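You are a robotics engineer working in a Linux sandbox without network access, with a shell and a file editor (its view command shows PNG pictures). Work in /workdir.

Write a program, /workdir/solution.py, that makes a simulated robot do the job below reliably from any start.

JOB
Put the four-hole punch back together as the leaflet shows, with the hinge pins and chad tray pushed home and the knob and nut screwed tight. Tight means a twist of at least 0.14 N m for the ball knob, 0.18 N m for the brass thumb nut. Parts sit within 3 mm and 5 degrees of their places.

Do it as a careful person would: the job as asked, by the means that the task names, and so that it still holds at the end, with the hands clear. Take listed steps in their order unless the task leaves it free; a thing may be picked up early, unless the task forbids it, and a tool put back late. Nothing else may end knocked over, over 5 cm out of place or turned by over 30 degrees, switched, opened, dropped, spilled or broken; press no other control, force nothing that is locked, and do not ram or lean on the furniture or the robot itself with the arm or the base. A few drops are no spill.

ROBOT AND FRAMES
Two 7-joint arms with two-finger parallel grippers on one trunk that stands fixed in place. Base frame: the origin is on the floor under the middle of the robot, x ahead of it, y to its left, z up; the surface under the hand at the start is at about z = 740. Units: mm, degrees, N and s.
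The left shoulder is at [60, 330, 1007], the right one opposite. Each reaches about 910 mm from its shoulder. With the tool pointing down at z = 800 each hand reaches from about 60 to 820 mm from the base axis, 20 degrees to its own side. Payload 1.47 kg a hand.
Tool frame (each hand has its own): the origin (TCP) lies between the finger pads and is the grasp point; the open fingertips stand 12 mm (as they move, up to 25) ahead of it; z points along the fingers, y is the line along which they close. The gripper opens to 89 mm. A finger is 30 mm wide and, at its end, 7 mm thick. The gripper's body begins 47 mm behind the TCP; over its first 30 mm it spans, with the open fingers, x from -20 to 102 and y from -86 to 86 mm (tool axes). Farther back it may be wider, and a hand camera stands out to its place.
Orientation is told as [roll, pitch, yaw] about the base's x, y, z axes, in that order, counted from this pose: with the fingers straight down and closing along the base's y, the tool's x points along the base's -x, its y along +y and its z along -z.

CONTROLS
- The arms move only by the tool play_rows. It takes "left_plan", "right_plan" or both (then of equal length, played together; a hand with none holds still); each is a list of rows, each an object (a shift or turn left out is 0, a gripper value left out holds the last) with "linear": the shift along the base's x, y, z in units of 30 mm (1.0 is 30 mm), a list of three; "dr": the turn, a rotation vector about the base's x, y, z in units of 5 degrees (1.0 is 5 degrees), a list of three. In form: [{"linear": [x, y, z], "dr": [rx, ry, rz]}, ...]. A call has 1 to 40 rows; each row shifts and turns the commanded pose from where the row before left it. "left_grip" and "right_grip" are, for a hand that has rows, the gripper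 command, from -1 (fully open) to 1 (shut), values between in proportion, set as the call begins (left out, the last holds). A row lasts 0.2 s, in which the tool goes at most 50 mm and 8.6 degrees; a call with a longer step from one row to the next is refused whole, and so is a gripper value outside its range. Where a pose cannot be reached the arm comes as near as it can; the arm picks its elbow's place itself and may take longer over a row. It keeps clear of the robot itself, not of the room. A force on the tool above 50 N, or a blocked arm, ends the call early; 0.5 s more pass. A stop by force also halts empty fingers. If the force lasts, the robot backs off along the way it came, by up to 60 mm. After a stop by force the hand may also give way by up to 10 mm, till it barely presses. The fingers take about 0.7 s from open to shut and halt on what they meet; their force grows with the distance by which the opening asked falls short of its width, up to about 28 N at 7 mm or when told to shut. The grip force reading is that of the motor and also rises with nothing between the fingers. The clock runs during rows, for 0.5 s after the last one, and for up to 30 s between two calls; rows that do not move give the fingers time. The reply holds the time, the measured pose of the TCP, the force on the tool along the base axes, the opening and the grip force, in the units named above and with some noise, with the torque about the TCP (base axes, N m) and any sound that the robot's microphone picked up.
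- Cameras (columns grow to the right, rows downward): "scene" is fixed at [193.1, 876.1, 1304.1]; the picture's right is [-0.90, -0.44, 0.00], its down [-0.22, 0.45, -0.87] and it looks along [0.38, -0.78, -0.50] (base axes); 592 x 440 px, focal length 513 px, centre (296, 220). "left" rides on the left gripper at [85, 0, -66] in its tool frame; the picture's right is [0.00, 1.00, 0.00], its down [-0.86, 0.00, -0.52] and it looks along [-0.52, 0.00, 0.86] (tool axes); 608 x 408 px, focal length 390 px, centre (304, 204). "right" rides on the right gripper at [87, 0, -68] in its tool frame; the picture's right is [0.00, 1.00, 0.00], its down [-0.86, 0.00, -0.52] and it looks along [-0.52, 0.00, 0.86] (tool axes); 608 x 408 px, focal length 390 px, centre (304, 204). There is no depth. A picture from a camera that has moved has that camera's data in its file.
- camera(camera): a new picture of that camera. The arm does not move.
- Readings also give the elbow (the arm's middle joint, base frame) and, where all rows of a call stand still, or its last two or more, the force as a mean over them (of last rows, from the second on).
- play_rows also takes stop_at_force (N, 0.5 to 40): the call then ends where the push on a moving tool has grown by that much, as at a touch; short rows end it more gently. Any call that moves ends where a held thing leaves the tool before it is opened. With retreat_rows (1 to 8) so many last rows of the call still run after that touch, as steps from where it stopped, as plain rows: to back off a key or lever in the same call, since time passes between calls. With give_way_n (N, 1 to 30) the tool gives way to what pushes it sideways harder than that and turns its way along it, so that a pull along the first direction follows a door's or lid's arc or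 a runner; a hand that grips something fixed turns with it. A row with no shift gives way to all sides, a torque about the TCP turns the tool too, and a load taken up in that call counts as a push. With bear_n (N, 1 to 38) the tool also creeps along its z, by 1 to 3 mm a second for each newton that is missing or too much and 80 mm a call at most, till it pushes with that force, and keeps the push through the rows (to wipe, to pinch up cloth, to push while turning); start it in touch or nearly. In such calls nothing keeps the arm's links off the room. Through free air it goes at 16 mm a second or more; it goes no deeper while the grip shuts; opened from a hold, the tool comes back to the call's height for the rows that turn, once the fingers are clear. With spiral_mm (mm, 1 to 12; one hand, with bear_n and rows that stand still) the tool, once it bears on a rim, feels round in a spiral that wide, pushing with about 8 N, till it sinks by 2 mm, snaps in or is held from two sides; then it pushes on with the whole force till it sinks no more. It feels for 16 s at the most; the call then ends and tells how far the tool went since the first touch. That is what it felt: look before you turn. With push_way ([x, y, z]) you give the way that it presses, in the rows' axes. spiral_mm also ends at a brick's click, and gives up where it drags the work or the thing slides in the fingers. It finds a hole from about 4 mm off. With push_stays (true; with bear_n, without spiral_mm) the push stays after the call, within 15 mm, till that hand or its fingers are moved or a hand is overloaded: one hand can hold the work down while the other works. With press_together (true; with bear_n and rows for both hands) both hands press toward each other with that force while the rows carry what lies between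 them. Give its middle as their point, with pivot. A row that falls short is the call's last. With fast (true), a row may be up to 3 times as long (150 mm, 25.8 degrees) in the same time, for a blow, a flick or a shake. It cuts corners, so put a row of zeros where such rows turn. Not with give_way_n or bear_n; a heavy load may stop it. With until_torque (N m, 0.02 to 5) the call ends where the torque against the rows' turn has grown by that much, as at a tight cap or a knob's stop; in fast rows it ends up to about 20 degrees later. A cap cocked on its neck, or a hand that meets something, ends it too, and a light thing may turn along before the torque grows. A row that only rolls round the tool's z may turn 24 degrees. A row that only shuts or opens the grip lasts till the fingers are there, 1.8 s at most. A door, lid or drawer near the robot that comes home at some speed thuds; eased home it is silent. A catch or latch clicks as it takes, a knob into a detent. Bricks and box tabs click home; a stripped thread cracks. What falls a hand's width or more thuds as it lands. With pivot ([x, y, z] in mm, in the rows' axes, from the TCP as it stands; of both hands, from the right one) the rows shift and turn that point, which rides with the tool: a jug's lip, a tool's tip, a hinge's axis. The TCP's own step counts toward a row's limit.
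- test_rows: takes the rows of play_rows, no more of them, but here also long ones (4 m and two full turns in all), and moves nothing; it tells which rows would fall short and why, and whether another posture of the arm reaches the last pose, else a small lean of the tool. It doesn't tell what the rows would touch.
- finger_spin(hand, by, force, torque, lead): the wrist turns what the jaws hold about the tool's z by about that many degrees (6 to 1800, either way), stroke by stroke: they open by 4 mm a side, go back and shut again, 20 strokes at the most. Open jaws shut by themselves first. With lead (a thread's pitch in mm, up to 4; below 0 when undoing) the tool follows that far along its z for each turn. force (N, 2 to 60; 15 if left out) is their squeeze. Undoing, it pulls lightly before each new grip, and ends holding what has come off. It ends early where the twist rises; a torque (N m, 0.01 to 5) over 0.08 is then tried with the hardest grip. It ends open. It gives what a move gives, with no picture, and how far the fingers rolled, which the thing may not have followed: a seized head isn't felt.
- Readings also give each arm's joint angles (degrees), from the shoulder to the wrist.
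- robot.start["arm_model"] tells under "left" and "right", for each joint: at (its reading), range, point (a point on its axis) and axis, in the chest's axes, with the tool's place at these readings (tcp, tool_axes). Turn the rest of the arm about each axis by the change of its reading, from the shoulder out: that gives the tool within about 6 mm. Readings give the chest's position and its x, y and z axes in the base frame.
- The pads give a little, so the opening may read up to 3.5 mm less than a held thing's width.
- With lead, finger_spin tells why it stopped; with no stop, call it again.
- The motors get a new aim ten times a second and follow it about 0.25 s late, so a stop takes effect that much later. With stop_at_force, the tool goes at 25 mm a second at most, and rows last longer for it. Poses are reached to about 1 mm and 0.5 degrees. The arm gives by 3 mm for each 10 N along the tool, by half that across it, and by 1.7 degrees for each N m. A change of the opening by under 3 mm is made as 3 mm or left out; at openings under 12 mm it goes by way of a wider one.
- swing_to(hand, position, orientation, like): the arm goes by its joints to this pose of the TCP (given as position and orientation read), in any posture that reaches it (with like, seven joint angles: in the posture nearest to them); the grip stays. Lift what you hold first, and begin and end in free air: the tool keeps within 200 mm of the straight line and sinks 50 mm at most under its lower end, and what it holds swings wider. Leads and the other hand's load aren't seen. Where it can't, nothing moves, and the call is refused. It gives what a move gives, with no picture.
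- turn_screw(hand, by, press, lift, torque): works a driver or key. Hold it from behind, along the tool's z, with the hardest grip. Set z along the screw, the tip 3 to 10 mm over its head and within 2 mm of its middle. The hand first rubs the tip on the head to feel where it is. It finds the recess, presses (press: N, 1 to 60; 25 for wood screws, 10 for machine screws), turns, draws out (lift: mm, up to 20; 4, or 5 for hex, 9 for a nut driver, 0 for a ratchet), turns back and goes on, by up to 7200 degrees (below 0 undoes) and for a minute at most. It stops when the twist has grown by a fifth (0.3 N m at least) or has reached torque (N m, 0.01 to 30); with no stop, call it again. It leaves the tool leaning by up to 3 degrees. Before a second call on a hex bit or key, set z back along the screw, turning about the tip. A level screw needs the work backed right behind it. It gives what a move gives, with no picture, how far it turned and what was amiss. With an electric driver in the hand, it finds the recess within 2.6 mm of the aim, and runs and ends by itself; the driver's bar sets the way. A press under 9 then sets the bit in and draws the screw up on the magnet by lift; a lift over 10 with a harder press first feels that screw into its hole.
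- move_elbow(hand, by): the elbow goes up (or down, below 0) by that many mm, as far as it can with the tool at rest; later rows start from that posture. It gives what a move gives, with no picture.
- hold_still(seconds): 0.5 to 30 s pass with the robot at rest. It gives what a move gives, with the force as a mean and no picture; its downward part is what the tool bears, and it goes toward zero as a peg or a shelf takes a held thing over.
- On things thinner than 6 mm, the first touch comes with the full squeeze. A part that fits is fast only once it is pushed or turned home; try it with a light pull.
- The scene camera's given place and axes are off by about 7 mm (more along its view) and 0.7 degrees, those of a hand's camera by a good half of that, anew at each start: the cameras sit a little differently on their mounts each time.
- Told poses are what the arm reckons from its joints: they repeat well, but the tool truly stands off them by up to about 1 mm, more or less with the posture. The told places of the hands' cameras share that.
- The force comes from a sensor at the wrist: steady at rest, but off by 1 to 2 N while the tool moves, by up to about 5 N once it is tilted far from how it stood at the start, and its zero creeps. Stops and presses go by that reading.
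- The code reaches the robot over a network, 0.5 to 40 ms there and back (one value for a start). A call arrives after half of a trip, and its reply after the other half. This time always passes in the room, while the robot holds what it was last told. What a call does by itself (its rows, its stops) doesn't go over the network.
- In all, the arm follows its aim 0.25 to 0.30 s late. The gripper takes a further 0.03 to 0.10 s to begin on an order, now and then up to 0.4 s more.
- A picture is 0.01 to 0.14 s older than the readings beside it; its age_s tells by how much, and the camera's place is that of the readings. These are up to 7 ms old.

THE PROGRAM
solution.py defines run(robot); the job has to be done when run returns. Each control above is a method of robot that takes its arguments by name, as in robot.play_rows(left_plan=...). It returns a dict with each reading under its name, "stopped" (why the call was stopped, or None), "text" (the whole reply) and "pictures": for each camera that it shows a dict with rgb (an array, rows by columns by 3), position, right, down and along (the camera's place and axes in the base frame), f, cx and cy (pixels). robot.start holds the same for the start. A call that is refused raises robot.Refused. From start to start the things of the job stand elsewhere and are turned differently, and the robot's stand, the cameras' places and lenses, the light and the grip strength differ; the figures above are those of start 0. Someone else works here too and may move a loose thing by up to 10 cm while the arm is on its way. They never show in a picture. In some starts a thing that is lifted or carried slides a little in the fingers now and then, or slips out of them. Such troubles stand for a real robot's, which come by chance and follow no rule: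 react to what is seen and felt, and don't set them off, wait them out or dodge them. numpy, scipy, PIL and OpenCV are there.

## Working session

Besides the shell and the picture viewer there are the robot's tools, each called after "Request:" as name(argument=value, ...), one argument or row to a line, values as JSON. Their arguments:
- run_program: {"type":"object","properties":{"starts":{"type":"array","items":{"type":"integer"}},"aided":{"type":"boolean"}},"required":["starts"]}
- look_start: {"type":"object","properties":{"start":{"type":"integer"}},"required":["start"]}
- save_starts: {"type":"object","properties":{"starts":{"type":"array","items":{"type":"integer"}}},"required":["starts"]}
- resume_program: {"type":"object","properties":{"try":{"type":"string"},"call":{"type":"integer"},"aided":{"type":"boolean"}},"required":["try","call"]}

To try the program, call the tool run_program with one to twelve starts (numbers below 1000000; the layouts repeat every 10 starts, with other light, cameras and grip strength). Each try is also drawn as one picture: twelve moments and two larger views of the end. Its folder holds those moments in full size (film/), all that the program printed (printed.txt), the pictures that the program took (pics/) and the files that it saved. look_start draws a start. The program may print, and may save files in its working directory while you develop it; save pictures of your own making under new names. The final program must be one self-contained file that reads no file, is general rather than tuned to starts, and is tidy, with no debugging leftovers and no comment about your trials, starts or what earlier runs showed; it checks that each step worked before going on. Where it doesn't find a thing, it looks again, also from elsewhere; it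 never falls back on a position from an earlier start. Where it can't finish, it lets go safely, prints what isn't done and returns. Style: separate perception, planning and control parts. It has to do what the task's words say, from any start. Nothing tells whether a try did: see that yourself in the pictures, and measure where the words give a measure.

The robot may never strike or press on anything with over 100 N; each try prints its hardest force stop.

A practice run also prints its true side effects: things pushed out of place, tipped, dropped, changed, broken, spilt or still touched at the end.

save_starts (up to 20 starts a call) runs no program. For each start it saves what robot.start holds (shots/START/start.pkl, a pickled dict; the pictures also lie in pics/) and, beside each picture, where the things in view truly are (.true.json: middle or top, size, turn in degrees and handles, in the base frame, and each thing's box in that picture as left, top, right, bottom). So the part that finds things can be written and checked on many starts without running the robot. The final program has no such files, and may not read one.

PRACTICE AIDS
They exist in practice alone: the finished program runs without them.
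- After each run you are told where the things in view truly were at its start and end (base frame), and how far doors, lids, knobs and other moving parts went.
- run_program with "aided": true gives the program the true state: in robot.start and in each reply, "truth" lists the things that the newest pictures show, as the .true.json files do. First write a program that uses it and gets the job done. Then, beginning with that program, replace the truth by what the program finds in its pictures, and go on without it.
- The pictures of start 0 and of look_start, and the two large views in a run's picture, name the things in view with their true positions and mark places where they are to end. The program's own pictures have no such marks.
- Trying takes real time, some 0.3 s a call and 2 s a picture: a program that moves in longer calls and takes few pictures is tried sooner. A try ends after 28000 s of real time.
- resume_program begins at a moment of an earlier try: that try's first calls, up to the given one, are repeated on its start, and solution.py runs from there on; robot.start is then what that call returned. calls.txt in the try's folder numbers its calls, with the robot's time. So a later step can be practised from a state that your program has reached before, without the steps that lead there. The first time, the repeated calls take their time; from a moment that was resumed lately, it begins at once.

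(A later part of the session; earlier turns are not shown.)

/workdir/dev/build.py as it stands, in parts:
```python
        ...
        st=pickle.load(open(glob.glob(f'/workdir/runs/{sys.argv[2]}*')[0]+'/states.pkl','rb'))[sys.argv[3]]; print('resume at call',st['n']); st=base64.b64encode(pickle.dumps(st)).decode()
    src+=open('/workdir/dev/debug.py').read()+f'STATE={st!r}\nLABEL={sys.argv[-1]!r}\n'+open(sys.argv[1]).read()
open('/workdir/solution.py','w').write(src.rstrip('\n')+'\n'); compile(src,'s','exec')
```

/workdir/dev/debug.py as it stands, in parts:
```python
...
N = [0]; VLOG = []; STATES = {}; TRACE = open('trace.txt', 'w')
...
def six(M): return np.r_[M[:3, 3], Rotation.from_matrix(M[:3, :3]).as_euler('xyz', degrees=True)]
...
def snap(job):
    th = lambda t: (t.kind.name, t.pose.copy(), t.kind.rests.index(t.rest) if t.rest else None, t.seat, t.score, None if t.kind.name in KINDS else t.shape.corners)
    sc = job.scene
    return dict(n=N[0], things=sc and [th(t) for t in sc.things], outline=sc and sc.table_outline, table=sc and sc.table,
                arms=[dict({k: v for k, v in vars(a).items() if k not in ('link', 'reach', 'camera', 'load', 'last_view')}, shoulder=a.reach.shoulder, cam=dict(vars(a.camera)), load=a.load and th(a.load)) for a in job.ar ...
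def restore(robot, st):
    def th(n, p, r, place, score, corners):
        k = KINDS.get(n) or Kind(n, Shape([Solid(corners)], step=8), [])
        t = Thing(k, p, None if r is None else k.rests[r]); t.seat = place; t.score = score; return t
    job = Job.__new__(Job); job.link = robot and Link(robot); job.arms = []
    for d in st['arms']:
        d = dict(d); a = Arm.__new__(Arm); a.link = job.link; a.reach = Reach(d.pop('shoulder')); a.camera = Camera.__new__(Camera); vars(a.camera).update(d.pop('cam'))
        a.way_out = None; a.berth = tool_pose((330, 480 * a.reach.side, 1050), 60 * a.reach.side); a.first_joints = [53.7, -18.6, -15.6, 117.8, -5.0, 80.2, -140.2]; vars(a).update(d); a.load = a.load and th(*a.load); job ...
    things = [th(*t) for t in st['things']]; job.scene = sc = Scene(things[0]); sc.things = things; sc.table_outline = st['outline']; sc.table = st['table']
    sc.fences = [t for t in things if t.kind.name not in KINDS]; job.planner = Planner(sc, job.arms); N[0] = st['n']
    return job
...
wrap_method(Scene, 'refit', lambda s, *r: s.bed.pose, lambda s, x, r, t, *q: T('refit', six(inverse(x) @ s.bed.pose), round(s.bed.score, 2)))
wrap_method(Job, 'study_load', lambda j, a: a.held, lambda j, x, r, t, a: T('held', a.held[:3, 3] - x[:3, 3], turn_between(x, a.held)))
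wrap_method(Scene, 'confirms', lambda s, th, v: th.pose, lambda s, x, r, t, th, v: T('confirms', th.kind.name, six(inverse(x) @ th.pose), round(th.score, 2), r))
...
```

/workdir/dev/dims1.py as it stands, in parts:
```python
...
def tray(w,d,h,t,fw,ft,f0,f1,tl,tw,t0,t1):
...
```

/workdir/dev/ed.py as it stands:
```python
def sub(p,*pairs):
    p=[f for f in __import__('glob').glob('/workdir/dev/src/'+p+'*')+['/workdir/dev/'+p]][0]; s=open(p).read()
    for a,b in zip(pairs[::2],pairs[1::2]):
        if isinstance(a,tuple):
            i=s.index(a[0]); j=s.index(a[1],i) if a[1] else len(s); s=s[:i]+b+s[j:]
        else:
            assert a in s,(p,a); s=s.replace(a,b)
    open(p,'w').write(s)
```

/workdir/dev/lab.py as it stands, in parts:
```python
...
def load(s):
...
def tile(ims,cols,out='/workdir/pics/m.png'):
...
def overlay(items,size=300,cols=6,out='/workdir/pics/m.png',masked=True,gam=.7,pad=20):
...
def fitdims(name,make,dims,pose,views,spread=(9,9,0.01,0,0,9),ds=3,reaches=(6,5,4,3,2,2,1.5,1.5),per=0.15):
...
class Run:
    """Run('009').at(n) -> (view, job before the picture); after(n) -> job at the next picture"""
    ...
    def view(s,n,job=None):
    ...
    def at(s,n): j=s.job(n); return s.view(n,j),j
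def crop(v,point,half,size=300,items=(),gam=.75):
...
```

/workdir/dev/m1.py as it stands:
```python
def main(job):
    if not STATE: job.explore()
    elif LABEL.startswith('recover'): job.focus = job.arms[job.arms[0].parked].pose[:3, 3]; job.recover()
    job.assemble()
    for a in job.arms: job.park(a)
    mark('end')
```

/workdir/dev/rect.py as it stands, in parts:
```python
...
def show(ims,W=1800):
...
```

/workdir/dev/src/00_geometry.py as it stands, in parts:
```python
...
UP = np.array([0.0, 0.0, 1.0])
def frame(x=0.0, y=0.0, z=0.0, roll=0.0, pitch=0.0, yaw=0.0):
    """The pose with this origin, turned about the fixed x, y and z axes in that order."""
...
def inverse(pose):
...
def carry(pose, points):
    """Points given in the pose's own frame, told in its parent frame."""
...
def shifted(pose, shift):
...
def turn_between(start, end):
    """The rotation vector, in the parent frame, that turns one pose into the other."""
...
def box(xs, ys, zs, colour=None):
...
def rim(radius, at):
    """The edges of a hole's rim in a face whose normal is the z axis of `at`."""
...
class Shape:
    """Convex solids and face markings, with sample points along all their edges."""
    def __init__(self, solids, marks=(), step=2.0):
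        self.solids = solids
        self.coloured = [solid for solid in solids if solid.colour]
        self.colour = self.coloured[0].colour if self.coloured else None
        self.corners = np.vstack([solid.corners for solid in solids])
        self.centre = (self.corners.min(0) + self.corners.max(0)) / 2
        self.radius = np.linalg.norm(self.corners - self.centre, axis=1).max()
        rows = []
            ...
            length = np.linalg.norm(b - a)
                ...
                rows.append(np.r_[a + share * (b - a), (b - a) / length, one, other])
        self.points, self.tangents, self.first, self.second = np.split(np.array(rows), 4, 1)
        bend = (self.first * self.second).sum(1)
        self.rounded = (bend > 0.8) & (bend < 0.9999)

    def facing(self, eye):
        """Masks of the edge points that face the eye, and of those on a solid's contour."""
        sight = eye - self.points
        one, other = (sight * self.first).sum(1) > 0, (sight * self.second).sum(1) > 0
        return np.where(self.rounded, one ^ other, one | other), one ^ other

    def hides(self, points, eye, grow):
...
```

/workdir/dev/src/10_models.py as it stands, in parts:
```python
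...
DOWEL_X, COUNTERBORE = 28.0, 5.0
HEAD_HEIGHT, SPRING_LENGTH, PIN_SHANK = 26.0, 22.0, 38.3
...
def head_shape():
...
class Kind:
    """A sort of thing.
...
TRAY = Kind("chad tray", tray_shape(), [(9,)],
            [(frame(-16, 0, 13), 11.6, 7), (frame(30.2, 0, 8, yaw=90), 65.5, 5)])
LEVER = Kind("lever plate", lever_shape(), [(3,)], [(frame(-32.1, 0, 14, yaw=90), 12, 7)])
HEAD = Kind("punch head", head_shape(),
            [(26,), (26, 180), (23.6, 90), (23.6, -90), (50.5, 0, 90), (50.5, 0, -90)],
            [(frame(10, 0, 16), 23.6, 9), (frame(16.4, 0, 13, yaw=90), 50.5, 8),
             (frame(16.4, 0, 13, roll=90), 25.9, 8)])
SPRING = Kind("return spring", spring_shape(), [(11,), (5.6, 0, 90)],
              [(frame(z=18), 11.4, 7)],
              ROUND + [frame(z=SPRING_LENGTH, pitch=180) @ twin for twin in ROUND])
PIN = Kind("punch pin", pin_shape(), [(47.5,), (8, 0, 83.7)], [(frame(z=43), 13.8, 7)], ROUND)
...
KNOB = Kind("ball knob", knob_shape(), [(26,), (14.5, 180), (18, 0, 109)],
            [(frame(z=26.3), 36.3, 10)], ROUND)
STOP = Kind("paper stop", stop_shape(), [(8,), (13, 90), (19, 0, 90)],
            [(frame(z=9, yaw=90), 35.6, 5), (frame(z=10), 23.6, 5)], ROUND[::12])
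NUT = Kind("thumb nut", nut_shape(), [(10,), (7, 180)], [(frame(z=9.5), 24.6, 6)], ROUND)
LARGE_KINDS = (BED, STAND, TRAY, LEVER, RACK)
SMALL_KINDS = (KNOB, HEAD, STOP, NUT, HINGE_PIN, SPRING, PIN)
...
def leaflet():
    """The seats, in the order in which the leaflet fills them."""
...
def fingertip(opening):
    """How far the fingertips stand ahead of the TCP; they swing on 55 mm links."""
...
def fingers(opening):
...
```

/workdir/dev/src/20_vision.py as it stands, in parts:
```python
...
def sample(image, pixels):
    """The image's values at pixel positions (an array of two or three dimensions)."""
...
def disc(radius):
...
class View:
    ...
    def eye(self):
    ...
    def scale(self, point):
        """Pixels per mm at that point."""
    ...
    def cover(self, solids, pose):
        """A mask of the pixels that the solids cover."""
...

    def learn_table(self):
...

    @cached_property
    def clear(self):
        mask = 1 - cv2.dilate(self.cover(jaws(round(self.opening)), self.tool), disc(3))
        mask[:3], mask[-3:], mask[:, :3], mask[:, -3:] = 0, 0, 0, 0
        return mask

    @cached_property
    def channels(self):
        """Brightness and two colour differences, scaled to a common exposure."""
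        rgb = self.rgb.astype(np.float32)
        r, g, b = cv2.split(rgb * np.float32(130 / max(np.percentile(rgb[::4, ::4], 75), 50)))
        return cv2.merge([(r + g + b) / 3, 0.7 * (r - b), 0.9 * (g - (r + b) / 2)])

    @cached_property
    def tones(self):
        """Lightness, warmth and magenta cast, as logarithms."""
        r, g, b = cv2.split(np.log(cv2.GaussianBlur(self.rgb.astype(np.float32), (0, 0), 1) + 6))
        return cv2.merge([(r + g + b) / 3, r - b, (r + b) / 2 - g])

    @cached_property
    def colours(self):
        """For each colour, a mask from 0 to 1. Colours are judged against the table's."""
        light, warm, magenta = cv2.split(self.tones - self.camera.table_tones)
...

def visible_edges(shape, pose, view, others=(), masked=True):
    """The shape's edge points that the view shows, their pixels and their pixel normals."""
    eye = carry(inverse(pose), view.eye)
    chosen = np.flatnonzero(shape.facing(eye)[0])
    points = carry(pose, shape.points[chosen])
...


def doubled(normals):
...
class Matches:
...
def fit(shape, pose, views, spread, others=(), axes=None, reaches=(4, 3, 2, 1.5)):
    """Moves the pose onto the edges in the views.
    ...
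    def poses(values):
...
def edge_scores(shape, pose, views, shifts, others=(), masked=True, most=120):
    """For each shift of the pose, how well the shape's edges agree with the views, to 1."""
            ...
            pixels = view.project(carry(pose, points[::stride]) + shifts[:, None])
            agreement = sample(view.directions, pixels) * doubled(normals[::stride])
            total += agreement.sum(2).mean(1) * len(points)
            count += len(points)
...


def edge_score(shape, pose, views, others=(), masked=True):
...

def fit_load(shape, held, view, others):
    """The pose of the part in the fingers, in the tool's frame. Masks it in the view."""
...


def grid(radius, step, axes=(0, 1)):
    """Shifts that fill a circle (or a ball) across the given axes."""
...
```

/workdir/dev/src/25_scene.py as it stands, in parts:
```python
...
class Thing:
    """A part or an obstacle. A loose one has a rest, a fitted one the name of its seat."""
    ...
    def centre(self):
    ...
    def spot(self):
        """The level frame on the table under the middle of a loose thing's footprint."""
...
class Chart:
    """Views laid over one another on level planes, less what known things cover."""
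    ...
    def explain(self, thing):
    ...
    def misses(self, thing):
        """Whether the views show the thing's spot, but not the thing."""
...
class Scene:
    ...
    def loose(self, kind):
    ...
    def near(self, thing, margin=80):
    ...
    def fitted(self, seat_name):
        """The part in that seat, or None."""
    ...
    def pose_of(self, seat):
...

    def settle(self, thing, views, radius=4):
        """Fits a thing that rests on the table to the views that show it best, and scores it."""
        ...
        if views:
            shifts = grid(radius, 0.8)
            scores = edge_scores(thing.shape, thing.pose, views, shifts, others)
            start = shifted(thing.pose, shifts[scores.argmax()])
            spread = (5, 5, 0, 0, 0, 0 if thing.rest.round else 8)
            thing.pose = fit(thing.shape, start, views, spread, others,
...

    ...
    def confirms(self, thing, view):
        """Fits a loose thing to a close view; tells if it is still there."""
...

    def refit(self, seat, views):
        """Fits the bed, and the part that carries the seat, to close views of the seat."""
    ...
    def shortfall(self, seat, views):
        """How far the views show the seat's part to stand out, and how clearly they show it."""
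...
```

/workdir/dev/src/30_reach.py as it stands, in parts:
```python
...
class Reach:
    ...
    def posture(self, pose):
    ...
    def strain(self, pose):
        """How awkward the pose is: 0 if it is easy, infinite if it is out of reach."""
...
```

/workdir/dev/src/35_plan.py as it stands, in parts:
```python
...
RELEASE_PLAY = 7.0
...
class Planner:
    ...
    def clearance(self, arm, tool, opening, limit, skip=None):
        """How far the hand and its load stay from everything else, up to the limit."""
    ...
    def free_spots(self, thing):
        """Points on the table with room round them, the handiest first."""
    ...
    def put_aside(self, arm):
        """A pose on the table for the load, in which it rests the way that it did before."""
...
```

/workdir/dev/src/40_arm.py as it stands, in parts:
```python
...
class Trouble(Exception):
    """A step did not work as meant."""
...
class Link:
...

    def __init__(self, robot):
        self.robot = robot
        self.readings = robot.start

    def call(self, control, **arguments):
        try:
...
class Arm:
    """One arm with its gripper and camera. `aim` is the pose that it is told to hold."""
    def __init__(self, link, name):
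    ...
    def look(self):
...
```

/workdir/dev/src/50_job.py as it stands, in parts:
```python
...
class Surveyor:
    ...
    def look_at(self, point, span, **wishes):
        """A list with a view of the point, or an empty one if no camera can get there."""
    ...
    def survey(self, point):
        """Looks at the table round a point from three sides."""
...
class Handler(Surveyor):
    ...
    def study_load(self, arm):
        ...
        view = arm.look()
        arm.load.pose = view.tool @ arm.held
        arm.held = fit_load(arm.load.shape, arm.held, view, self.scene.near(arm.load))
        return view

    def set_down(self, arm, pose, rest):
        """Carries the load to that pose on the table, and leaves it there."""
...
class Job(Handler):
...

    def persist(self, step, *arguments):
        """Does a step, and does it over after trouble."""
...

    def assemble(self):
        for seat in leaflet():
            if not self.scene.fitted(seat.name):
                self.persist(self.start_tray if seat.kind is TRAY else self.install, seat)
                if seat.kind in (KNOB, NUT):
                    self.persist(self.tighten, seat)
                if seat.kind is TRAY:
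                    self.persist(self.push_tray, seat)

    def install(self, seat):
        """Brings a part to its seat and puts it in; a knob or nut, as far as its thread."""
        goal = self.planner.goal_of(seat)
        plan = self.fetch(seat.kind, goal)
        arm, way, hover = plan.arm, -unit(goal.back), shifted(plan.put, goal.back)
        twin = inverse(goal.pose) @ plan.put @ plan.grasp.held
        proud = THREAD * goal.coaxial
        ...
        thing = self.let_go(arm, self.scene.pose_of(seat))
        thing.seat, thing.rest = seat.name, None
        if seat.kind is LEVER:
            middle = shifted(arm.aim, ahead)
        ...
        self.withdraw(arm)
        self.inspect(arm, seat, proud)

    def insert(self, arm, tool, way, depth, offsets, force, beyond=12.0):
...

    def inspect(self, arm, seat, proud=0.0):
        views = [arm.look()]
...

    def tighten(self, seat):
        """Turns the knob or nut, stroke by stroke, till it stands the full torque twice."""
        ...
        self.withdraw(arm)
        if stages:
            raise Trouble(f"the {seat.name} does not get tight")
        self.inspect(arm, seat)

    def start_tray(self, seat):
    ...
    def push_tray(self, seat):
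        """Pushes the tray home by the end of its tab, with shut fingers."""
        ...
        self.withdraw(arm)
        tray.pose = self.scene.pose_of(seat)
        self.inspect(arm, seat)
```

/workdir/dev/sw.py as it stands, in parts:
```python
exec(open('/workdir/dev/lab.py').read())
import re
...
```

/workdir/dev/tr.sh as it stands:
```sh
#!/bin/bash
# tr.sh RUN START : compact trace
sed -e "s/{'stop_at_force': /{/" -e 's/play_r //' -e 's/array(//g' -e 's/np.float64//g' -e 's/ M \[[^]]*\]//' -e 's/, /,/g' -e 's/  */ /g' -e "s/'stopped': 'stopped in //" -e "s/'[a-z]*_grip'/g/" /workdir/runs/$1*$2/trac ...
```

Request:
resume_program(
  try="022_start68",
  call=119,
  aided=true,
)

```text
start 68: the program ran to its end; ended at 621 s after 252 calls; force stops 0; side effects: big punch pin1 is still touched; picture: runs/024_start68/film.png
truly, at the start (base frame, mm): punch bed middle [603.0, 36.0, 801.0], turned -87.0 degrees; punch head middle [606.0, -294.0, 761.0], turned 57.0 degrees; return spring middle [382.0, 449.0, 759.0], turned -177.0 degrees; punch pin middle [608.0, 521.0, 772.0], turned -24.0 degrees; punch head middle [729.0, -274.0, 761.0], turned 116.0 degrees; return spring middle [563.0, 289.0, 759.0], turned 114.0 degrees; punch pin middle [685.0, 272.0, 753.0], turned -170.0 degrees; punch head middle [486.0, -261.0, 761.0], turned 63.0 degrees; return spring middle [693.0, 358.0, 759.0], turned 102.0 degrees; punch pin middle [609.0, 446.0, 772.0], turned -51.0 degrees; punch head middle [515.0, -373.0, 761.0], turned -71.0 degrees; return spring middle [548.0, 356.0, 759.0], turned -126.0 degrees; punch pin middle [535.0, 520.0, 772.0], turned -20.0 degrees; punch lever plate middle [397.0, 261.0, 760.0], turned -109.0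 degrees; hinge pin middle [401.0, 23.0, 756.0], turned 32.0 degrees; hinge pin middle [469.0, -164.0, 756.0], turned 40.0 degrees
truly, at the end (base frame, mm): punch bed middle [603.0, 36.0, 801.0], turned -87.0 degrees; punch head middle [608.0, 156.0, 787.0], turned 96.0 degrees; return spring middle [590.0, 152.0, 808.0], turned 158.0 degrees; punch pin middle [596.0, 76.0, 803.0], turned -66.0 degrees; punch head middle [615.0, -3.0, 787.0], turned -86.0 degrees; punch pin middle [592.0, 153.0, 849.0], turned 137.0 degrees; punch head middle [612.0, 77.0, 787.0], turned -87.0 degrees; return spring middle [596.0, 75.0, 806.0], turned 75.0 degrees; punch head middle [619.0, -83.0, 787.0], turned -87.0 degrees; return spring middle [599.0, -5.0, 806.0], turned -153.0 degrees; punch pin middle [599.0, -5.0, 803.0], turned -77.0 degrees; punch lever plate middle [397.0, 261.0, 760.0], turned -109.0 degrees; hinge pin middle [401.0, 23.0, 756.0], turned 32.0 degrees; hinge pin middle [469.0, -164.0, 756.0], turned 40.0 degrees; paper stop middle [482.0, 64.0, 755.0], turned -34.0 degrees; chad tray middle [389.0, -263.0, 759.0], turned -88.0 degrees
 at call 119
Trouble: the punch pin 4 does not go in.
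 at call 316
Trouble: the punch pin 4 does not go in.
 at call 371
Trouble: there is no room to put the part aside.
 at call 371
Trouble: there is no room to put the part aside.
 at call 371
Trouble: there is no room to put the part aside.
 at call 371
Trouble: there is no room to put the part aside.
ain and again")
<run_path>.Lost: the same step failed again and again
```

```bash
cd /workdir/dev; ./tr.sh 024 68 | grep "pick\|confirms\|shortf\|move_e\|swing\|TROUB\|reach" | cut -c1-150; ./tr.sh 024 68 | sed -n '/===== punch pin 4/,/TROUBLE/p' | grep "held\|insert\|touch" | cut -c1-110 | head -12
```

```text
[119] TROUBLE
[120] 217.4 r 10 [417.2,-79.7,843.4] [0.3,-15.7,-97.6] F [0.1,0.2,0.1] w 39.5 0.0 j7 -175.2 el 1096.0 {'right hand out of reach,approached as far as t
[121] 221.8 swing_ r 0 {'hand': 'right','position': [330.0,-480.0,1050.0],'orientation': [0.0,0.0,-60.0],'like': [53.7,-18.6,-15.6,117.8,-5.0,80.2,-14
[127] pick punch head [400. -60. 761.] right 3.9 [ 0. -10. -45.] [ -0. -10. 2.55] [ 6.63 0. 29.9 ]
[130] confirms punch head [-1.09 0.51 0. 0. 0. 0.09] 0.55 True
[149] shortfall punch head 4 [0. 0.54]
[149] pick return spring [562.88 289.02 759. ] left 1.2 [ 0. 0. 15.] [ 0. 0. -12.41] [ 0. 0. 35.87]
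[153] confirms return spring [ 0.08 -0.29 0. 0. 0. 0. ] 0.65 True
[166] shortfall return spring 1 [1. 0.6]
[166] pick return spring [548.08 356.13 759. ] left 0.7 [ 0. 0. 15.] [ 0. 0. -12.41] [ 0. 0. 35.87]
[169] confirms return spring [0.26 0.08 0. 0. 0. 0. ] 0.66 True
[182] shortfall return spring 2 [0. 0.56]
[182] pick return spring [693.08 358.18 759. ] left 0.7 [ 0. 0. 15.] [ 0. 0. -12.46] [ 0. 0. 35.87]
[185] confirms return spring [0.19 0.36 0. 0. 0. 0. ] 0.65 True
[198] shortfall return spring 3 [0.5 0.64]
[198] pick return spring [382.22 448.88 759. ] left 1.1 [ 0. 0. 30.] [0. 0. 2.56] [ 0. 0. 35.87]
[201] confirms return spring [-0.41 0.07 0. 0. 0. 0. ] 0.68 True
[214] shortfall return spring 4 [3. 0.43]
[214] pick punch pin [608.3 445.87 771.9 ] left 1.6 [ 0. 0. 30.] [ 0. 0. -13.] [ 0. 0. 60.92]
[217] confirms punch pin [0.14 0.4 0. 0. 0. 0. ] 0.47 True
[230] shortfall punch pin 1 [0.5 0.46]
[230] pick punch pin [535.07 519.61 771.9 ] left 1.2 [ 0. 0. 45.] [ 0. 0. -12.35] [ 0. 0. 60.92]
[233] confirms punch pin [0.05 0.73 0. 0. 0. 0. ] 0.49 True
[246] shortfall punch pin 2 [-0.5 0.22]
[246] pick punch pin [607.94 521.35 771.9 ] left 1.1 [ 0. 0. 30.] [ 0. 0. -12.16] [ 0. 0. 60.92]
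[249] confirms punch pin [-0.19 0.26 0. 0. 0. 0. ] 0.43 True
[262] shortfall punch pin 3 [0. 0.53]
[280] pick punch pin [687.29 271.48 753.22] left 10.0 [ 0. 53.7 88.76] [ -0. -30. 32.7] [ 8. 0. 55.16]
[283] confirms punch pin [ 0.28 3.59 2.54 -0.47 0. 0.05] 0.32 True
[316] TROUBLE
[330] pick punch pin [400. -60.26 753.22] left 11.1 [ 0. 63.7 90. ] [ 0. -20. 35.62] [ 1.21 0. 58.33]
[334] confirms punch pin [-0.45 -1.28 -4.05 0.18 0. -0.02] 0.51 True
[371] TROUBLE
[371] TROUBLE
[371] TROUBLE
[371] TROUBLE
[289] held [0.02 0.57 0.37] [-0.05 0.01 0.01]
[291] held [-0. 0.3 0.1] [-0.02 -0. 0. ]
[291] insert [575.3 143.9 830.37] [ -0.07 -30.01 32.97]
[293] 490.0 l 39 {6} [576.0,143.3,835.1] [0.3,-29.9,32.9] F [-0.2,0.0,0.5] w 14.0 28.2 j7 -77.6 el 1266.0 {row
[295] 492.7 l 15 {6} [576.2,144.2,835.1] [0.3,-29.9,32.9] F [0.3,0.1,0.5] w 14.0 28.0 j7 -77.6 el 1265.9 {row 
[297] 495.6 l 15 {6} [574.9,143.0,834.9] [0.0,-30.3,33.1] F [-0.4,0.1,0.4] w 14.0 27.4 j7 -76.5 el 1266.9 {row
[300] held [ 0.01 -0.05 -0.13] [ 0. 0.01 -0. ]
[300] insert [575.74 142.28 830.55] [ -0.07 -30.02 35.17]
[302] 506.3 l 39 {6} [575.7,142.5,835.0] [-0.1,-30.2,35.2] F [-0.5,-0.3,1.1] w 14.0 28.0 j7 -75.3 el 1265.2 {r
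[304] 508.9 l 14 {6} [575.0,142.8,834.9] [0.0,-30.3,35.3] F [-0.5,-0.1,0.0] w 14.0 27.6 j7 -75.2 el 1265.8 {ro
[306] 511.5 l 14 {6} [576.1,141.9,835.0] [0.6,-30.1,35.2] F [-2.6,1.4,0.8] w 14.0 28.0 j7 -75.8 el 1263.9 {row
[308] 514.1 l 14 {6} [575.9,142.0,834.8] [0.1,-30.2,35.3] F [-0.4,1.0,0.3] w 14.0 27.9 j7 -75.3 el 1265.0 {row
```

```bash
cd /workdir/dev; python - <<'E'
from ed import sub
sub('10','''        self.round = np.ptp(extents) < 0.5
''','''        self.round, self.size = np.ptp(extents) < 0.5, max(extents)
''')
sub('25',
('    def confirms','    def refit'),
'''    def confirms(self, thing, view):
        """Fits a loose thing to a close view; tells if it is there, and lies as was thought."""
        chart = Chart([view], self.table, thing.centre, 0)
        for other in self.near(thing):
            chart.explain(other)
        self.settle(thing, [view], radius=8)
        if thing.score < (0.2 if thing.kind is PIN else 0.3) or chart.misses(thing):
            return False
        best = thought = thing.score + 0.03, thing.pose, thing.rest
        for thing.pose, thing.rest in thing.lookalikes():
            self.settle(thing, [view])
            best = max(best, (thing.score, thing.pose, thing.rest), key=first)
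        thing.score, thing.pose, thing.rest = best
        return best is thought

''',
'''    def shown(self, view):''','''    def lookalikes(self):
        """The other poses, each with its rest, that give much the same footprint."""
        return [(self.spot @ frame(yaw=yaw) @ rest.pose, rest) for rest in self.kind.rests
                for yaw in ((0,) if rest.round else (0, 180))
                if abs(rest.size - self.rest.size) < 2 and (yaw or rest is not self.rest)
                and self.kind not in (SPRING, STOP)]

    def shown(self, view):''')
sub('35',('    def put_aside','    def wrench'),
'''    def put_aside(self, arm):
        """A pose on the table for the load, in which it rests the way that it did before."""
        resting = shifted(arm.source, [*-arm.source[:2, 3], -self.scene.table])
        options = []
        for point, yaw in itertools.product(self.free_spots(arm.load)[:40:4], range(0, 360, 30)):
            pose = frame(*point, yaw=yaw) @ resting
            tool = pose @ inverse(arm.held)
            gap = self.clearance(arm, tool, arm.opening + RELEASE_PLAY, 12)
            options.append((arm.reach.strain(tool) + arm.reach.posture(tool).twist / 200 - gap, pose))
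        return min(options, key=first)[1]

''')
sub('40','self.load = self.held = None','self.load = self.held = self.source = None')
sub('50','''        arm.load, arm.way_out = thing, None
''','''        arm.load, arm.source, arm.way_out = thing, tool @ plan.grasp.held, None
''',('''                pose = self.planner.put_aside(arm)''','''        self.survey(self.focus)'''),
'''                self.set_down(arm, self.planner.put_aside(arm), arm.load.rest)
''')
E
python - <<'E'
exec(open('/workdir/dev/lab.py').read())
ims=[]
for r,n,K,xy in(('022_start68',107,HEAD,(777,-389)),('024',130,HEAD,(400,-60)),('024',283,PIN,(687,271)),('024',334,PIN,(400,-60))):
    R=Run(r); v,j=R.at(n); sc=j.scene; th=min(sc.loose(K),key=lambda t:np.linalg.norm(t.centre[:2]-xy)); r0=K.rests.index(th.rest); p0=th.pose
    print(sc.confirms(th,v),r0,K.rests.index(th.rest),th.score)
    ims.append(crop(v,th.centre,36,260,[(th.shape,th.pose)]))
tile(ims,4)
E
```

```text
True 5 5 0.5785819431721934
False 0 1 0.5783308801357857
True 1 1 0.34556794964489346
True 1 1 0.5396051764796763
```

View /workdir/pics/m.png

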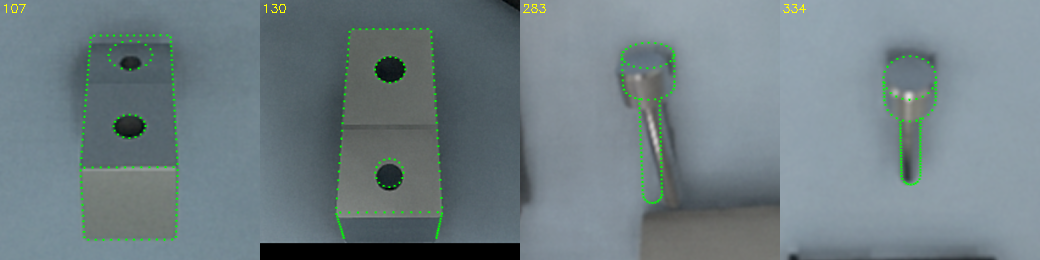

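```bash
cd /workdir/dev; python - <<'E'
from ed import sub
sub('00','''        self.points, self.tangents, self.first, self.second = np.split(np.array(rows), 4, 1)
''','''        self.points, self.tangents, self.first, self.second = np.split(np.array(rows), 4, 1)
        one, other, both = (self.contains(self.points + 0.1 * (a * self.first + b * self.second))
                            for a, b in ((1, -1), (-1, 1), (1, 1)))
        self.seams = (one ^ other) & ~both
''','''        return np.where(self.rounded, one ^ other, one | other), one ^ other
''','''        return np.where(self.rounded, one ^ other, one | other) & ~self.seams
''','''"""Masks of the edge points that face the eye, and of those on a solid's contour."""''','''"""Which edge points face the eye. Seams between flush solids don't show."""''',
'''    def facing(self''','''    def contains(self, points):
        return np.any([solid.gap(points) < -0.01 for solid in self.solids], axis=0)

    def facing(self''')
sub('20','shape.facing(eye)[0]','shape.facing(eye)',
'''def fit_load(''','''def search(shape, poses, views, shifts, others):
    """Tries each pose with each shift; gives the best score and its pose."""
    scores = np.array([edge_scores(shape, pose, views, shifts, others) for pose in poses])
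    i, j = np.unravel_index(scores.argmax(), scores.shape)
    return scores[i, j], shifted(poses[i], shifts[j])


def fit_load(''')
sub('25','''views, radius=4):''','''views, radius=4, turns=(0,)):''',
('''            shifts = grid(radius, 0.8)''','''            spread = (5'''),
'''            poses = [thing.spot @ frame(yaw=turn) @ thing.rest.pose
                     for turn in ((0,) if thing.rest.round else turns)]
            start = search(thing.shape, poses, views, grid(radius, 0.8), others)[1]
''','''radius=8)''','''8, range(-15, 16, 5))''')
E
python - <<'E'
exec(open('/workdir/dev/lab.py').read())
print([(k.name,k.shape.seams.sum()) for k in LARGE_KINDS+SMALL_KINDS])
def mk(x,t): return Shape([box((-8.8,41.7),(-11.8,11.8),(t,26),"grey"),box((x,41.7),(-11.8,11.8),(0,t),"grey")],rim(6.25, frame(z=26)) + rim(4.1, frame(28, 0, 26))+ rim(3.3, frame(z=t,roll=180)) + rim(4.1, frame(28, roll=180)))
R=Run('024'); v,j=R.at(130); sc=j.scene; th=min(sc.loose(HEAD),key=lambda t:np.linalg.norm(t.centre[:2]-(400,-60))); sc.confirms(th,v)
V=[R.view(n,j) for n in R.ns if n<=130]
it=fitdims('head',mk,dict(x=15,t=3),th.pose,V)
R=Run('022_start68'); v,j=R.at(107); sc=j.scene; th=min(sc.loose(HEAD),key=lambda t:np.linalg.norm(t.centre[:2]-(777,-389)))
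it2=fitdims('head',mk,dict(x=15,t=3),th.spot@frame(yaw=180)@th.rest.pose,[v])
overlay(it[-2:]+it2,220)
E
```

```text
[('bed', np.int64(34)), ('leaflet stand', np.int64(160)), ('chad tray', np.int64(135)), ('lever plate', np.int64(74)), ('rack', np.int64(0)), ('ball knob', np.int64(0)), ('punch head', np.int64(0)), ('paper stop', np.int64(0)), ('thumb nut', np.int64(0)), ('hinge pin', np.int64(0)), ('return spring', np.int64(0)), ('punch pin', np.int64(0))]
head [387.92 -47.   774.  ] -45.08 {'x': 12.11, 't': 3.14} res 0.26
head [ 764.99 -384.99  756.8 ] 160.9 {'x': 12.14, 't': 2.94} res 0.25
```

View /workdir/pics/m.png

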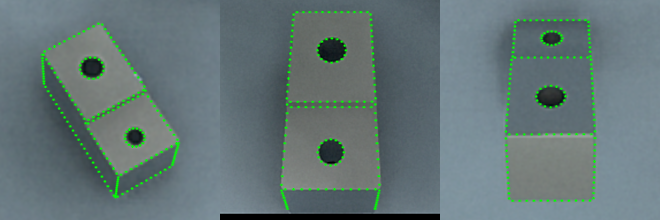

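```bash
cd /workdir/dev; python - <<'E'
from ed import sub
sub('10',('def head_shape','def spring_shape'),'''def head_shape():
    return Shape([box((-8.8, 41.7), (-11.8, 11.8), (3, HEAD_HEIGHT), "grey"),
                  box((12.1, 41.7), (-11.8, 11.8), (0, 3))],
                 rim(6.25, frame(z=HEAD_HEIGHT)) + rim(4.1, frame(DOWEL_X, 0, HEAD_HEIGHT))
                 + rim(3.3, frame(z=3, roll=180)) + rim(4.1, frame(DOWEL_X, roll=180)))


''')
E
cat > t11.py <<'E'
exec(open('/workdir/dev/lab.py').read())
for r in sys.argv[1:]:
  R=Run(r); last=None
  for n in R.ns:
    st=R.L[n]
    if not [a for a in st['state']['arms'] if a['name']==st['cam']][0]['load']: continue
    v,j=R.at(n); a=v.arm; sh=a.load.shape; b=v.tool@a.held; a.load.pose=b; o=j.scene.near(a.load); t=time.time()
    pads=v.tool@frame(z=fingertip(v.opening)-7)
    p=fit(sh,b,[v],(0.1,0.3,0.6,0.1,0.2,0.1),o,pads)
    s=search(sh,[pads@frame(pitch=q)@inverse(pads)@p for q in range(-24,25,3)],[v],grid(9,.7,(0,2))@v.tool[:3,:3].T,o)[1]
    s=fit(sh,s,[v],(2,.3,2,.1,3,.1),o,pads,reaches=(3,2,1.5))
    d=six(inverse(pads)@s@inverse(p)@pads)
    if a.load.kind.name!=last: print('\n'+a.load.kind.name,end=': '); last=a.load.kind.name
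    print('%d %.2f/%.2f(%.1f,%.1f,%.0f)'%(n,edge_score(sh,p,[v],o),edge_score(sh,s,[v],o),d[0],d[2],d[4]),end='; ')
E
python t11.py 022_start60 024
```

```text
punch head: 48 0.68/0.70(1.0,-0.8,0); 50 0.70/0.72(1.1,-0.9,0); 66 0.49/0.63(1.1,-0.8,3); 68 0.59/0.78(1.1,-1.6,3); 82 0.69/0.72(1.0,-0.8,1); 84 0.71/0.75(1.1,-0.8,1); 98 0.40/0.68(1.0,-0.8,3); 100 0.50/0.79(1.4,-1.4,3); 
return spring: 114 0.31/0.37(-5.0,5.5,2); 116 0.24/0.35(7.3,-6.2,10); 132 0.17/0.28(-3.3,4.5,13); 134 0.26/0.41(-4.1,4.0,9); 149 0.30/0.38(-5.0,5.7,2); 151 0.32/0.33(-3.3,3.7,2); 165 0.34/0.41(0.4,-0.3,-2); 167 0.27/0.43(0.4,2.7,18); 
punch head: 136 0.35/0.43(2.3,-0.0,-4); 138 0.49/0.49(0.2,-0.3,0); 
return spring: 159 0.37/0.41(1.8,4.3,6); 161 0.36/0.33(3.6,-3.2,-4); 175 0.24/0.42(1.7,-1.2,-9); 177 0.20/0.47(4.0,-0.9,9); 191 0.47/0.51(0.5,-0.3,-2); 193 0.39/0.37(-2.8,2.5,4); 207 0.34/0.39(-5.2,4.7,6); 209 0.32/0.39(-3.0,2.8,3); 
punch pin: 223 0.47/0.54(-2.6,-8.0,10); 225 0.43/0.41(-5.4,-4.9,12); 239 0.49/0.51(-1.0,1.6,-0); 241 0.49/0.52(-6.1,-4.3,12); 255 0.46/0.50(-1.5,1.5,-0); 257 0.46/0.49(-0.4,0.4,-1); 289 0.31/0.48(2.9,0.2,1); 291 0.35/0.49(2.4,1.7,-3); 300 0.36/0.51(2.5,1.0,-1); 311 0.34/0.50(1.5,1.7,-1); 319 0.38/0.53(3.5,-0.1,-3); 340 0.53/0.54(-1.6,1.1,-0); 342 0.49/0.51(1.1,-1.4,2); 353 0.51/0.51(0.3,-0.8,2); 366 0.52/0.52(0.3,-0.8,2); 
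```

```bash
cd /workdir/dev; python - <<'E'
exec(open('/workdir/dev/lab.py').read())
ims=[]
for r,n in(('022_start60',100),('024',177),('024',225),('024',289)):
    v,j=Run(r).at(n); a=v.arm; p=v.tool@a.held
    ims.append(crop(v,carry(p,a.load.shape.centre),30 if n==100 else 22,280,[(a.load.shape,p)]))
tile(ims,4)
E
./tr.sh 022 60 | grep "pick punch head" | cut -c1-150
```

```text
[38] pick punch head [ 536.34 -407.59 742.41] right 4.2 [ -0. -10. -174.85] [ 0. -10. -1.16] [ 6.63 0. 29.9 ]
[57] pick punch head [ 683.18 -309.2 742.41] right 1.0 [ 0. 0. -147.04] [ 0. 0. -1.16] [10. 0. 31.88]
[73] pick punch head [ 571.48 -241.59 742.41] right 0.3 [ 0. 0. -6.67] [ 0. 0. -1.12] [10. 0. 31.88]
[89] pick punch head [ 494.18 -112.1 742.41] right 5.4 [ -0. -10. -45.91] [ 0. -10. -1.17] [ 6.63 0. 29.9 ]
```

View /workdir/pics/m.png

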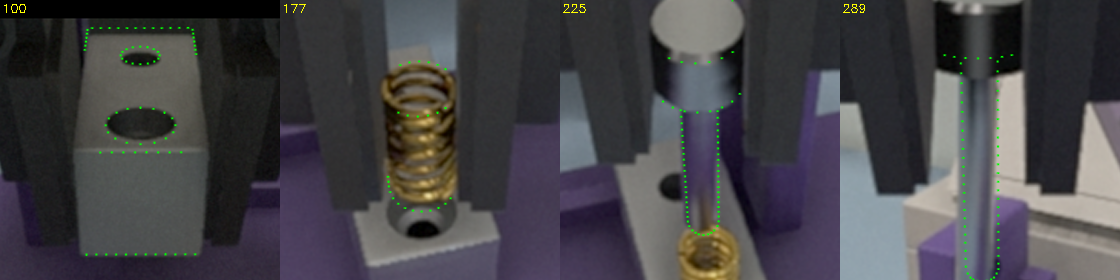

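```bash
cd /workdir/dev; python - <<'E'
from ed import sub
sub('20',
('''    @cached_property
    def directions''','def visible_edges'),
'''    @cached_property
    def directions(self):
        return edge_directions(self.channels)

    @cached_property
    def coil_directions(self):
        return edge_directions(cv2.GaussianBlur(self.coils, (0, 0), 2))


def edge_directions(image):
    """Edge directions as doubled-angle vectors, near unit length on any clear edge."""
    smooth = cv2.GaussianBlur(image, (0, 0), 0.8)
    gx = np.atleast_3d(cv2.Sobel(smooth, cv2.CV_32F, 1, 0, scale=1 / 8))
    gy = np.atleast_3d(cv2.Sobel(smooth, cv2.CV_32F, 0, 1, scale=1 / 8))
    xx, yy, xy = (cv2.GaussianBlur((a * b).sum(2), (0, 0), 0.7)
                  for a, b in ((gx, gx), (gy, gy), (gx, gy)))
    energy = xx + yy
    norm = 0.5 * energy + 0.5 * cv2.dilate(energy, disc(2)) + 3 * np.median(energy) + 3
    return cv2.merge([(xx - yy) / norm, 2 * xy / norm])


''',
'''            agreement = sample(view.directions, pixels) * doubled(normals[::stride])
''','''            coiled = shape is SPRING.shape and view.scale(pose[:3, 3]) > 2.9
            directions = view.coil_directions if coiled else view.directions
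            agreement = sample(directions, pixels) * doubled(normals[::stride])
''')
sub('t11.py',"t=time.time()","o.append(Thing(Kind('f',fingers(round(v.opening)+2),[]),v.tool)); v.clear=np.ones_like(v.clear)")
E
python t11.py 022_start60 024
```

```text
punch head: 48 0.68/0.68(0.1,-0.1,-0); 50 0.71/0.71(-0.7,0.5,-0); 66 0.60/0.65(0.8,-0.6,3); 68 0.67/0.75(0.9,-1.4,2); 82 0.71/0.72(0.4,-0.5,-0); 84 0.73/0.73(0.9,-0.6,1); 98 0.53/0.65(-0.6,0.3,2); 100 0.63/0.77(0.1,-0.4,2); 
return spring: 114 0.39/0.49(5.3,-7.7,3); 116 0.34/0.56(2.8,-2.9,-1); 132 0.37/0.53(-2.6,5.0,18); 134 0.47/0.63(2.6,-6.8,-21); 149 0.54/0.64(7.6,-6.4,-11); 151 0.60/0.64(6.0,-5.0,-9); 165 0.55/0.66(6.9,-5.9,-10); 167 0.55/0.62(7.3,-5.9,-11); 
punch head: 136 0.41/0.49(0.5,2.1,-6); 138 0.51/0.56(-0.5,2.1,-5); 
return spring: 159 0.63/0.69(5.6,-5.1,-6); 161 0.61/0.68(5.2,-4.8,-5); 175 0.56/0.47(-0.8,0.9,-4); 177 0.62/0.65(1.1,-0.9,-4); 191 0.65/0.68(2.6,-2.2,-4); 193 0.64/0.68(4.0,-3.6,-4); 207 0.63/0.68(5.2,-4.7,-7); 209 0.65/0.68(2.6,-2.4,-3); 
punch pin: 223 0.43/0.48(-2.2,2.3,-1); 225 0.42/0.46(-5.6,4.8,3); 239 0.44/0.51(-7.0,6.6,4); 241 0.44/0.50(-6.5,5.5,3); 255 0.46/0.49(-1.2,1.2,-0); 257 0.45/0.47(-0.5,0.5,-1); 289 0.27/0.42(-3.5,4.6,10); 291 0.28/0.41(0.7,2.2,0); 300 0.30/0.44(1.7,1.3,-0); 311 0.29/0.44(1.5,1.5,-1); 319 0.32/0.51(-6.7,6.9,9); 340 0.44/0.47(-1.9,1.3,0); 342 0.43/0.45(0.9,-1.3,3); 353 0.44/0.44(0.1,-0.6,2); 366 0.45/0.46(-0.7,-0.2,3); 
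```

```bash
cd /workdir/dev; python - <<'E'
from ed import sub
sub('20',('def fit_load(','def grid('),'')
sub('25','''    def refit(self''','''    def fit_load(self, load, held, view):
        """The pose of a held part in the tool's frame. From then on the view leaves it out."""
        shape, load.pose = load.shape, view.tool @ held
        others = self.near(load) + [Thing(Kind("fingers", fingers(round(view.opening) + 2), []),
                                          view.tool)]
        clear, view.clear = view.clear, np.ones_like(view.clear)
        pads = view.tool @ frame(z=fingertip(view.opening) - 7)
        pose = fit(shape, load.pose, [view], (0.1, 0.3, 0.6, 0.1, 0.2, 0.1), others, pads)
        swung = [pads @ frame(pitch=pitch) @ inverse(pads) @ pose for pitch in range(-24, 25, 3)]
        slid = search(shape, swung, [view], np.outer(np.arange(-12, 5, 0.6), UP), others)[1]
        slid = fit(shape, slid, [view], (0.3, 0.3, 1, 0.1, 2, 0.1), others, pads, (3, 2, 1.5))
        gain = edge_score(shape, slid, [view], others) - edge_score(shape, pose, [view], others)
        load.pose = slid if gain > (0.2 if load.kind is SPRING else 0.1) else pose
        load.score = edge_score(shape, load.pose, [view], others)
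        view.clear = clear * (1 - cv2.dilate(view.cover(shape.solids, load.pose), disc(4)))
        return inverse(view.tool) @ load.pose

    def refit(self''')
sub('50',('''        arm.load.pose = view.tool @ arm.held''','''        return view'''),
'''        arm.held = self.scene.fit_load(arm.load, arm.held, view)
''',
('    def assemble','    def install'),
'''    def assemble(self):
        for seat in leaflet():
            if seat.name not in self.done:
                self.persist(self.fill, seat)
                self.done.append(seat.name)

    def fill(self, seat):
        if not self.scene.fitted(seat.name):
            (self.start_tray if seat.kind is TRAY else self.install)(seat)
        if seat.kind in (KNOB, NUT):
            self.tighten(seat)
        if seat.kind is TRAY:
            self.push_tray(seat)

''',
'''    def persist(self''','''    def __init__(self, robot):
        super().__init__(robot)
        self.done = []

    def persist(self''',
('    def inspect','    def tighten'),
'''    def looks_fitted(self, arm, seat, proud=0.0):
        """Whether the part is seen in its seat, from where the hand is or from elsewhere."""
        middle = self.scene.fitted(seat.name).centre
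        for yaw in (None, 10, 60):
            views = ([arm.look()] if yaw is None else
                     self.look_at(middle, 220, pitch=0, yaw=arm.reach.side * yaw, arms=[arm]))
            out, score = self.scene.shortfall(seat, views)
            if out < proud + 2.6 and score > 0.27:
                return True
        return False

''',
'''        self.inspect(arm, seat, proud)
''','''        if not self.looks_fitted(arm, seat, proud):
            self.scene.things.remove(thing)
            raise Trouble(f"the {seat.name} is not in its seat")
''',
'''        thing.seat, thing.rest = seat.name, None
        if seat.kind is LEVER''','''        thing.seat, thing.rest, self.focus = seat.name, None, thing.centre
        if seat.kind is LEVER''',
'''        if stages:
            raise Trouble(f"the {seat.name} does not get tight")
        self.inspect(arm, seat)
''','''        if stages or not self.looks_fitted(arm, seat):
            raise Trouble(f"the {seat.name} does not screw home")
''',
'''        tray.pose = self.scene.pose_of(seat)
        self.inspect(arm, seat)
''','''        tray.pose = shifted(self.scene.pose_of(seat), -short * way)
        if short > 2.5 and not self.looks_fitted(arm, seat):
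            raise Trouble(f"the {seat.name} does not go home")
''')
sub('debug.py',"turn_between(x, a.held)))","turn_between(x, a.held), round(a.load.score, 2)))",
"return dict(n=N[0], things","return dict(n=N[0], done=list(job.done), focus=getattr(job, 'focus', None), things",
"N[0] = st['n']","N[0] = st['n']; job.done = st.get('done'); job.focus = st.get('focus')",
"if k not in ('link', 'reach',","if k not in ('link', 'reach',")
sub('m1.py'," job.focus = job.arms[job.arms[0].parked].pose[:3, 3];","")
E
python build.py m1.py
```

```text
(no output)
```

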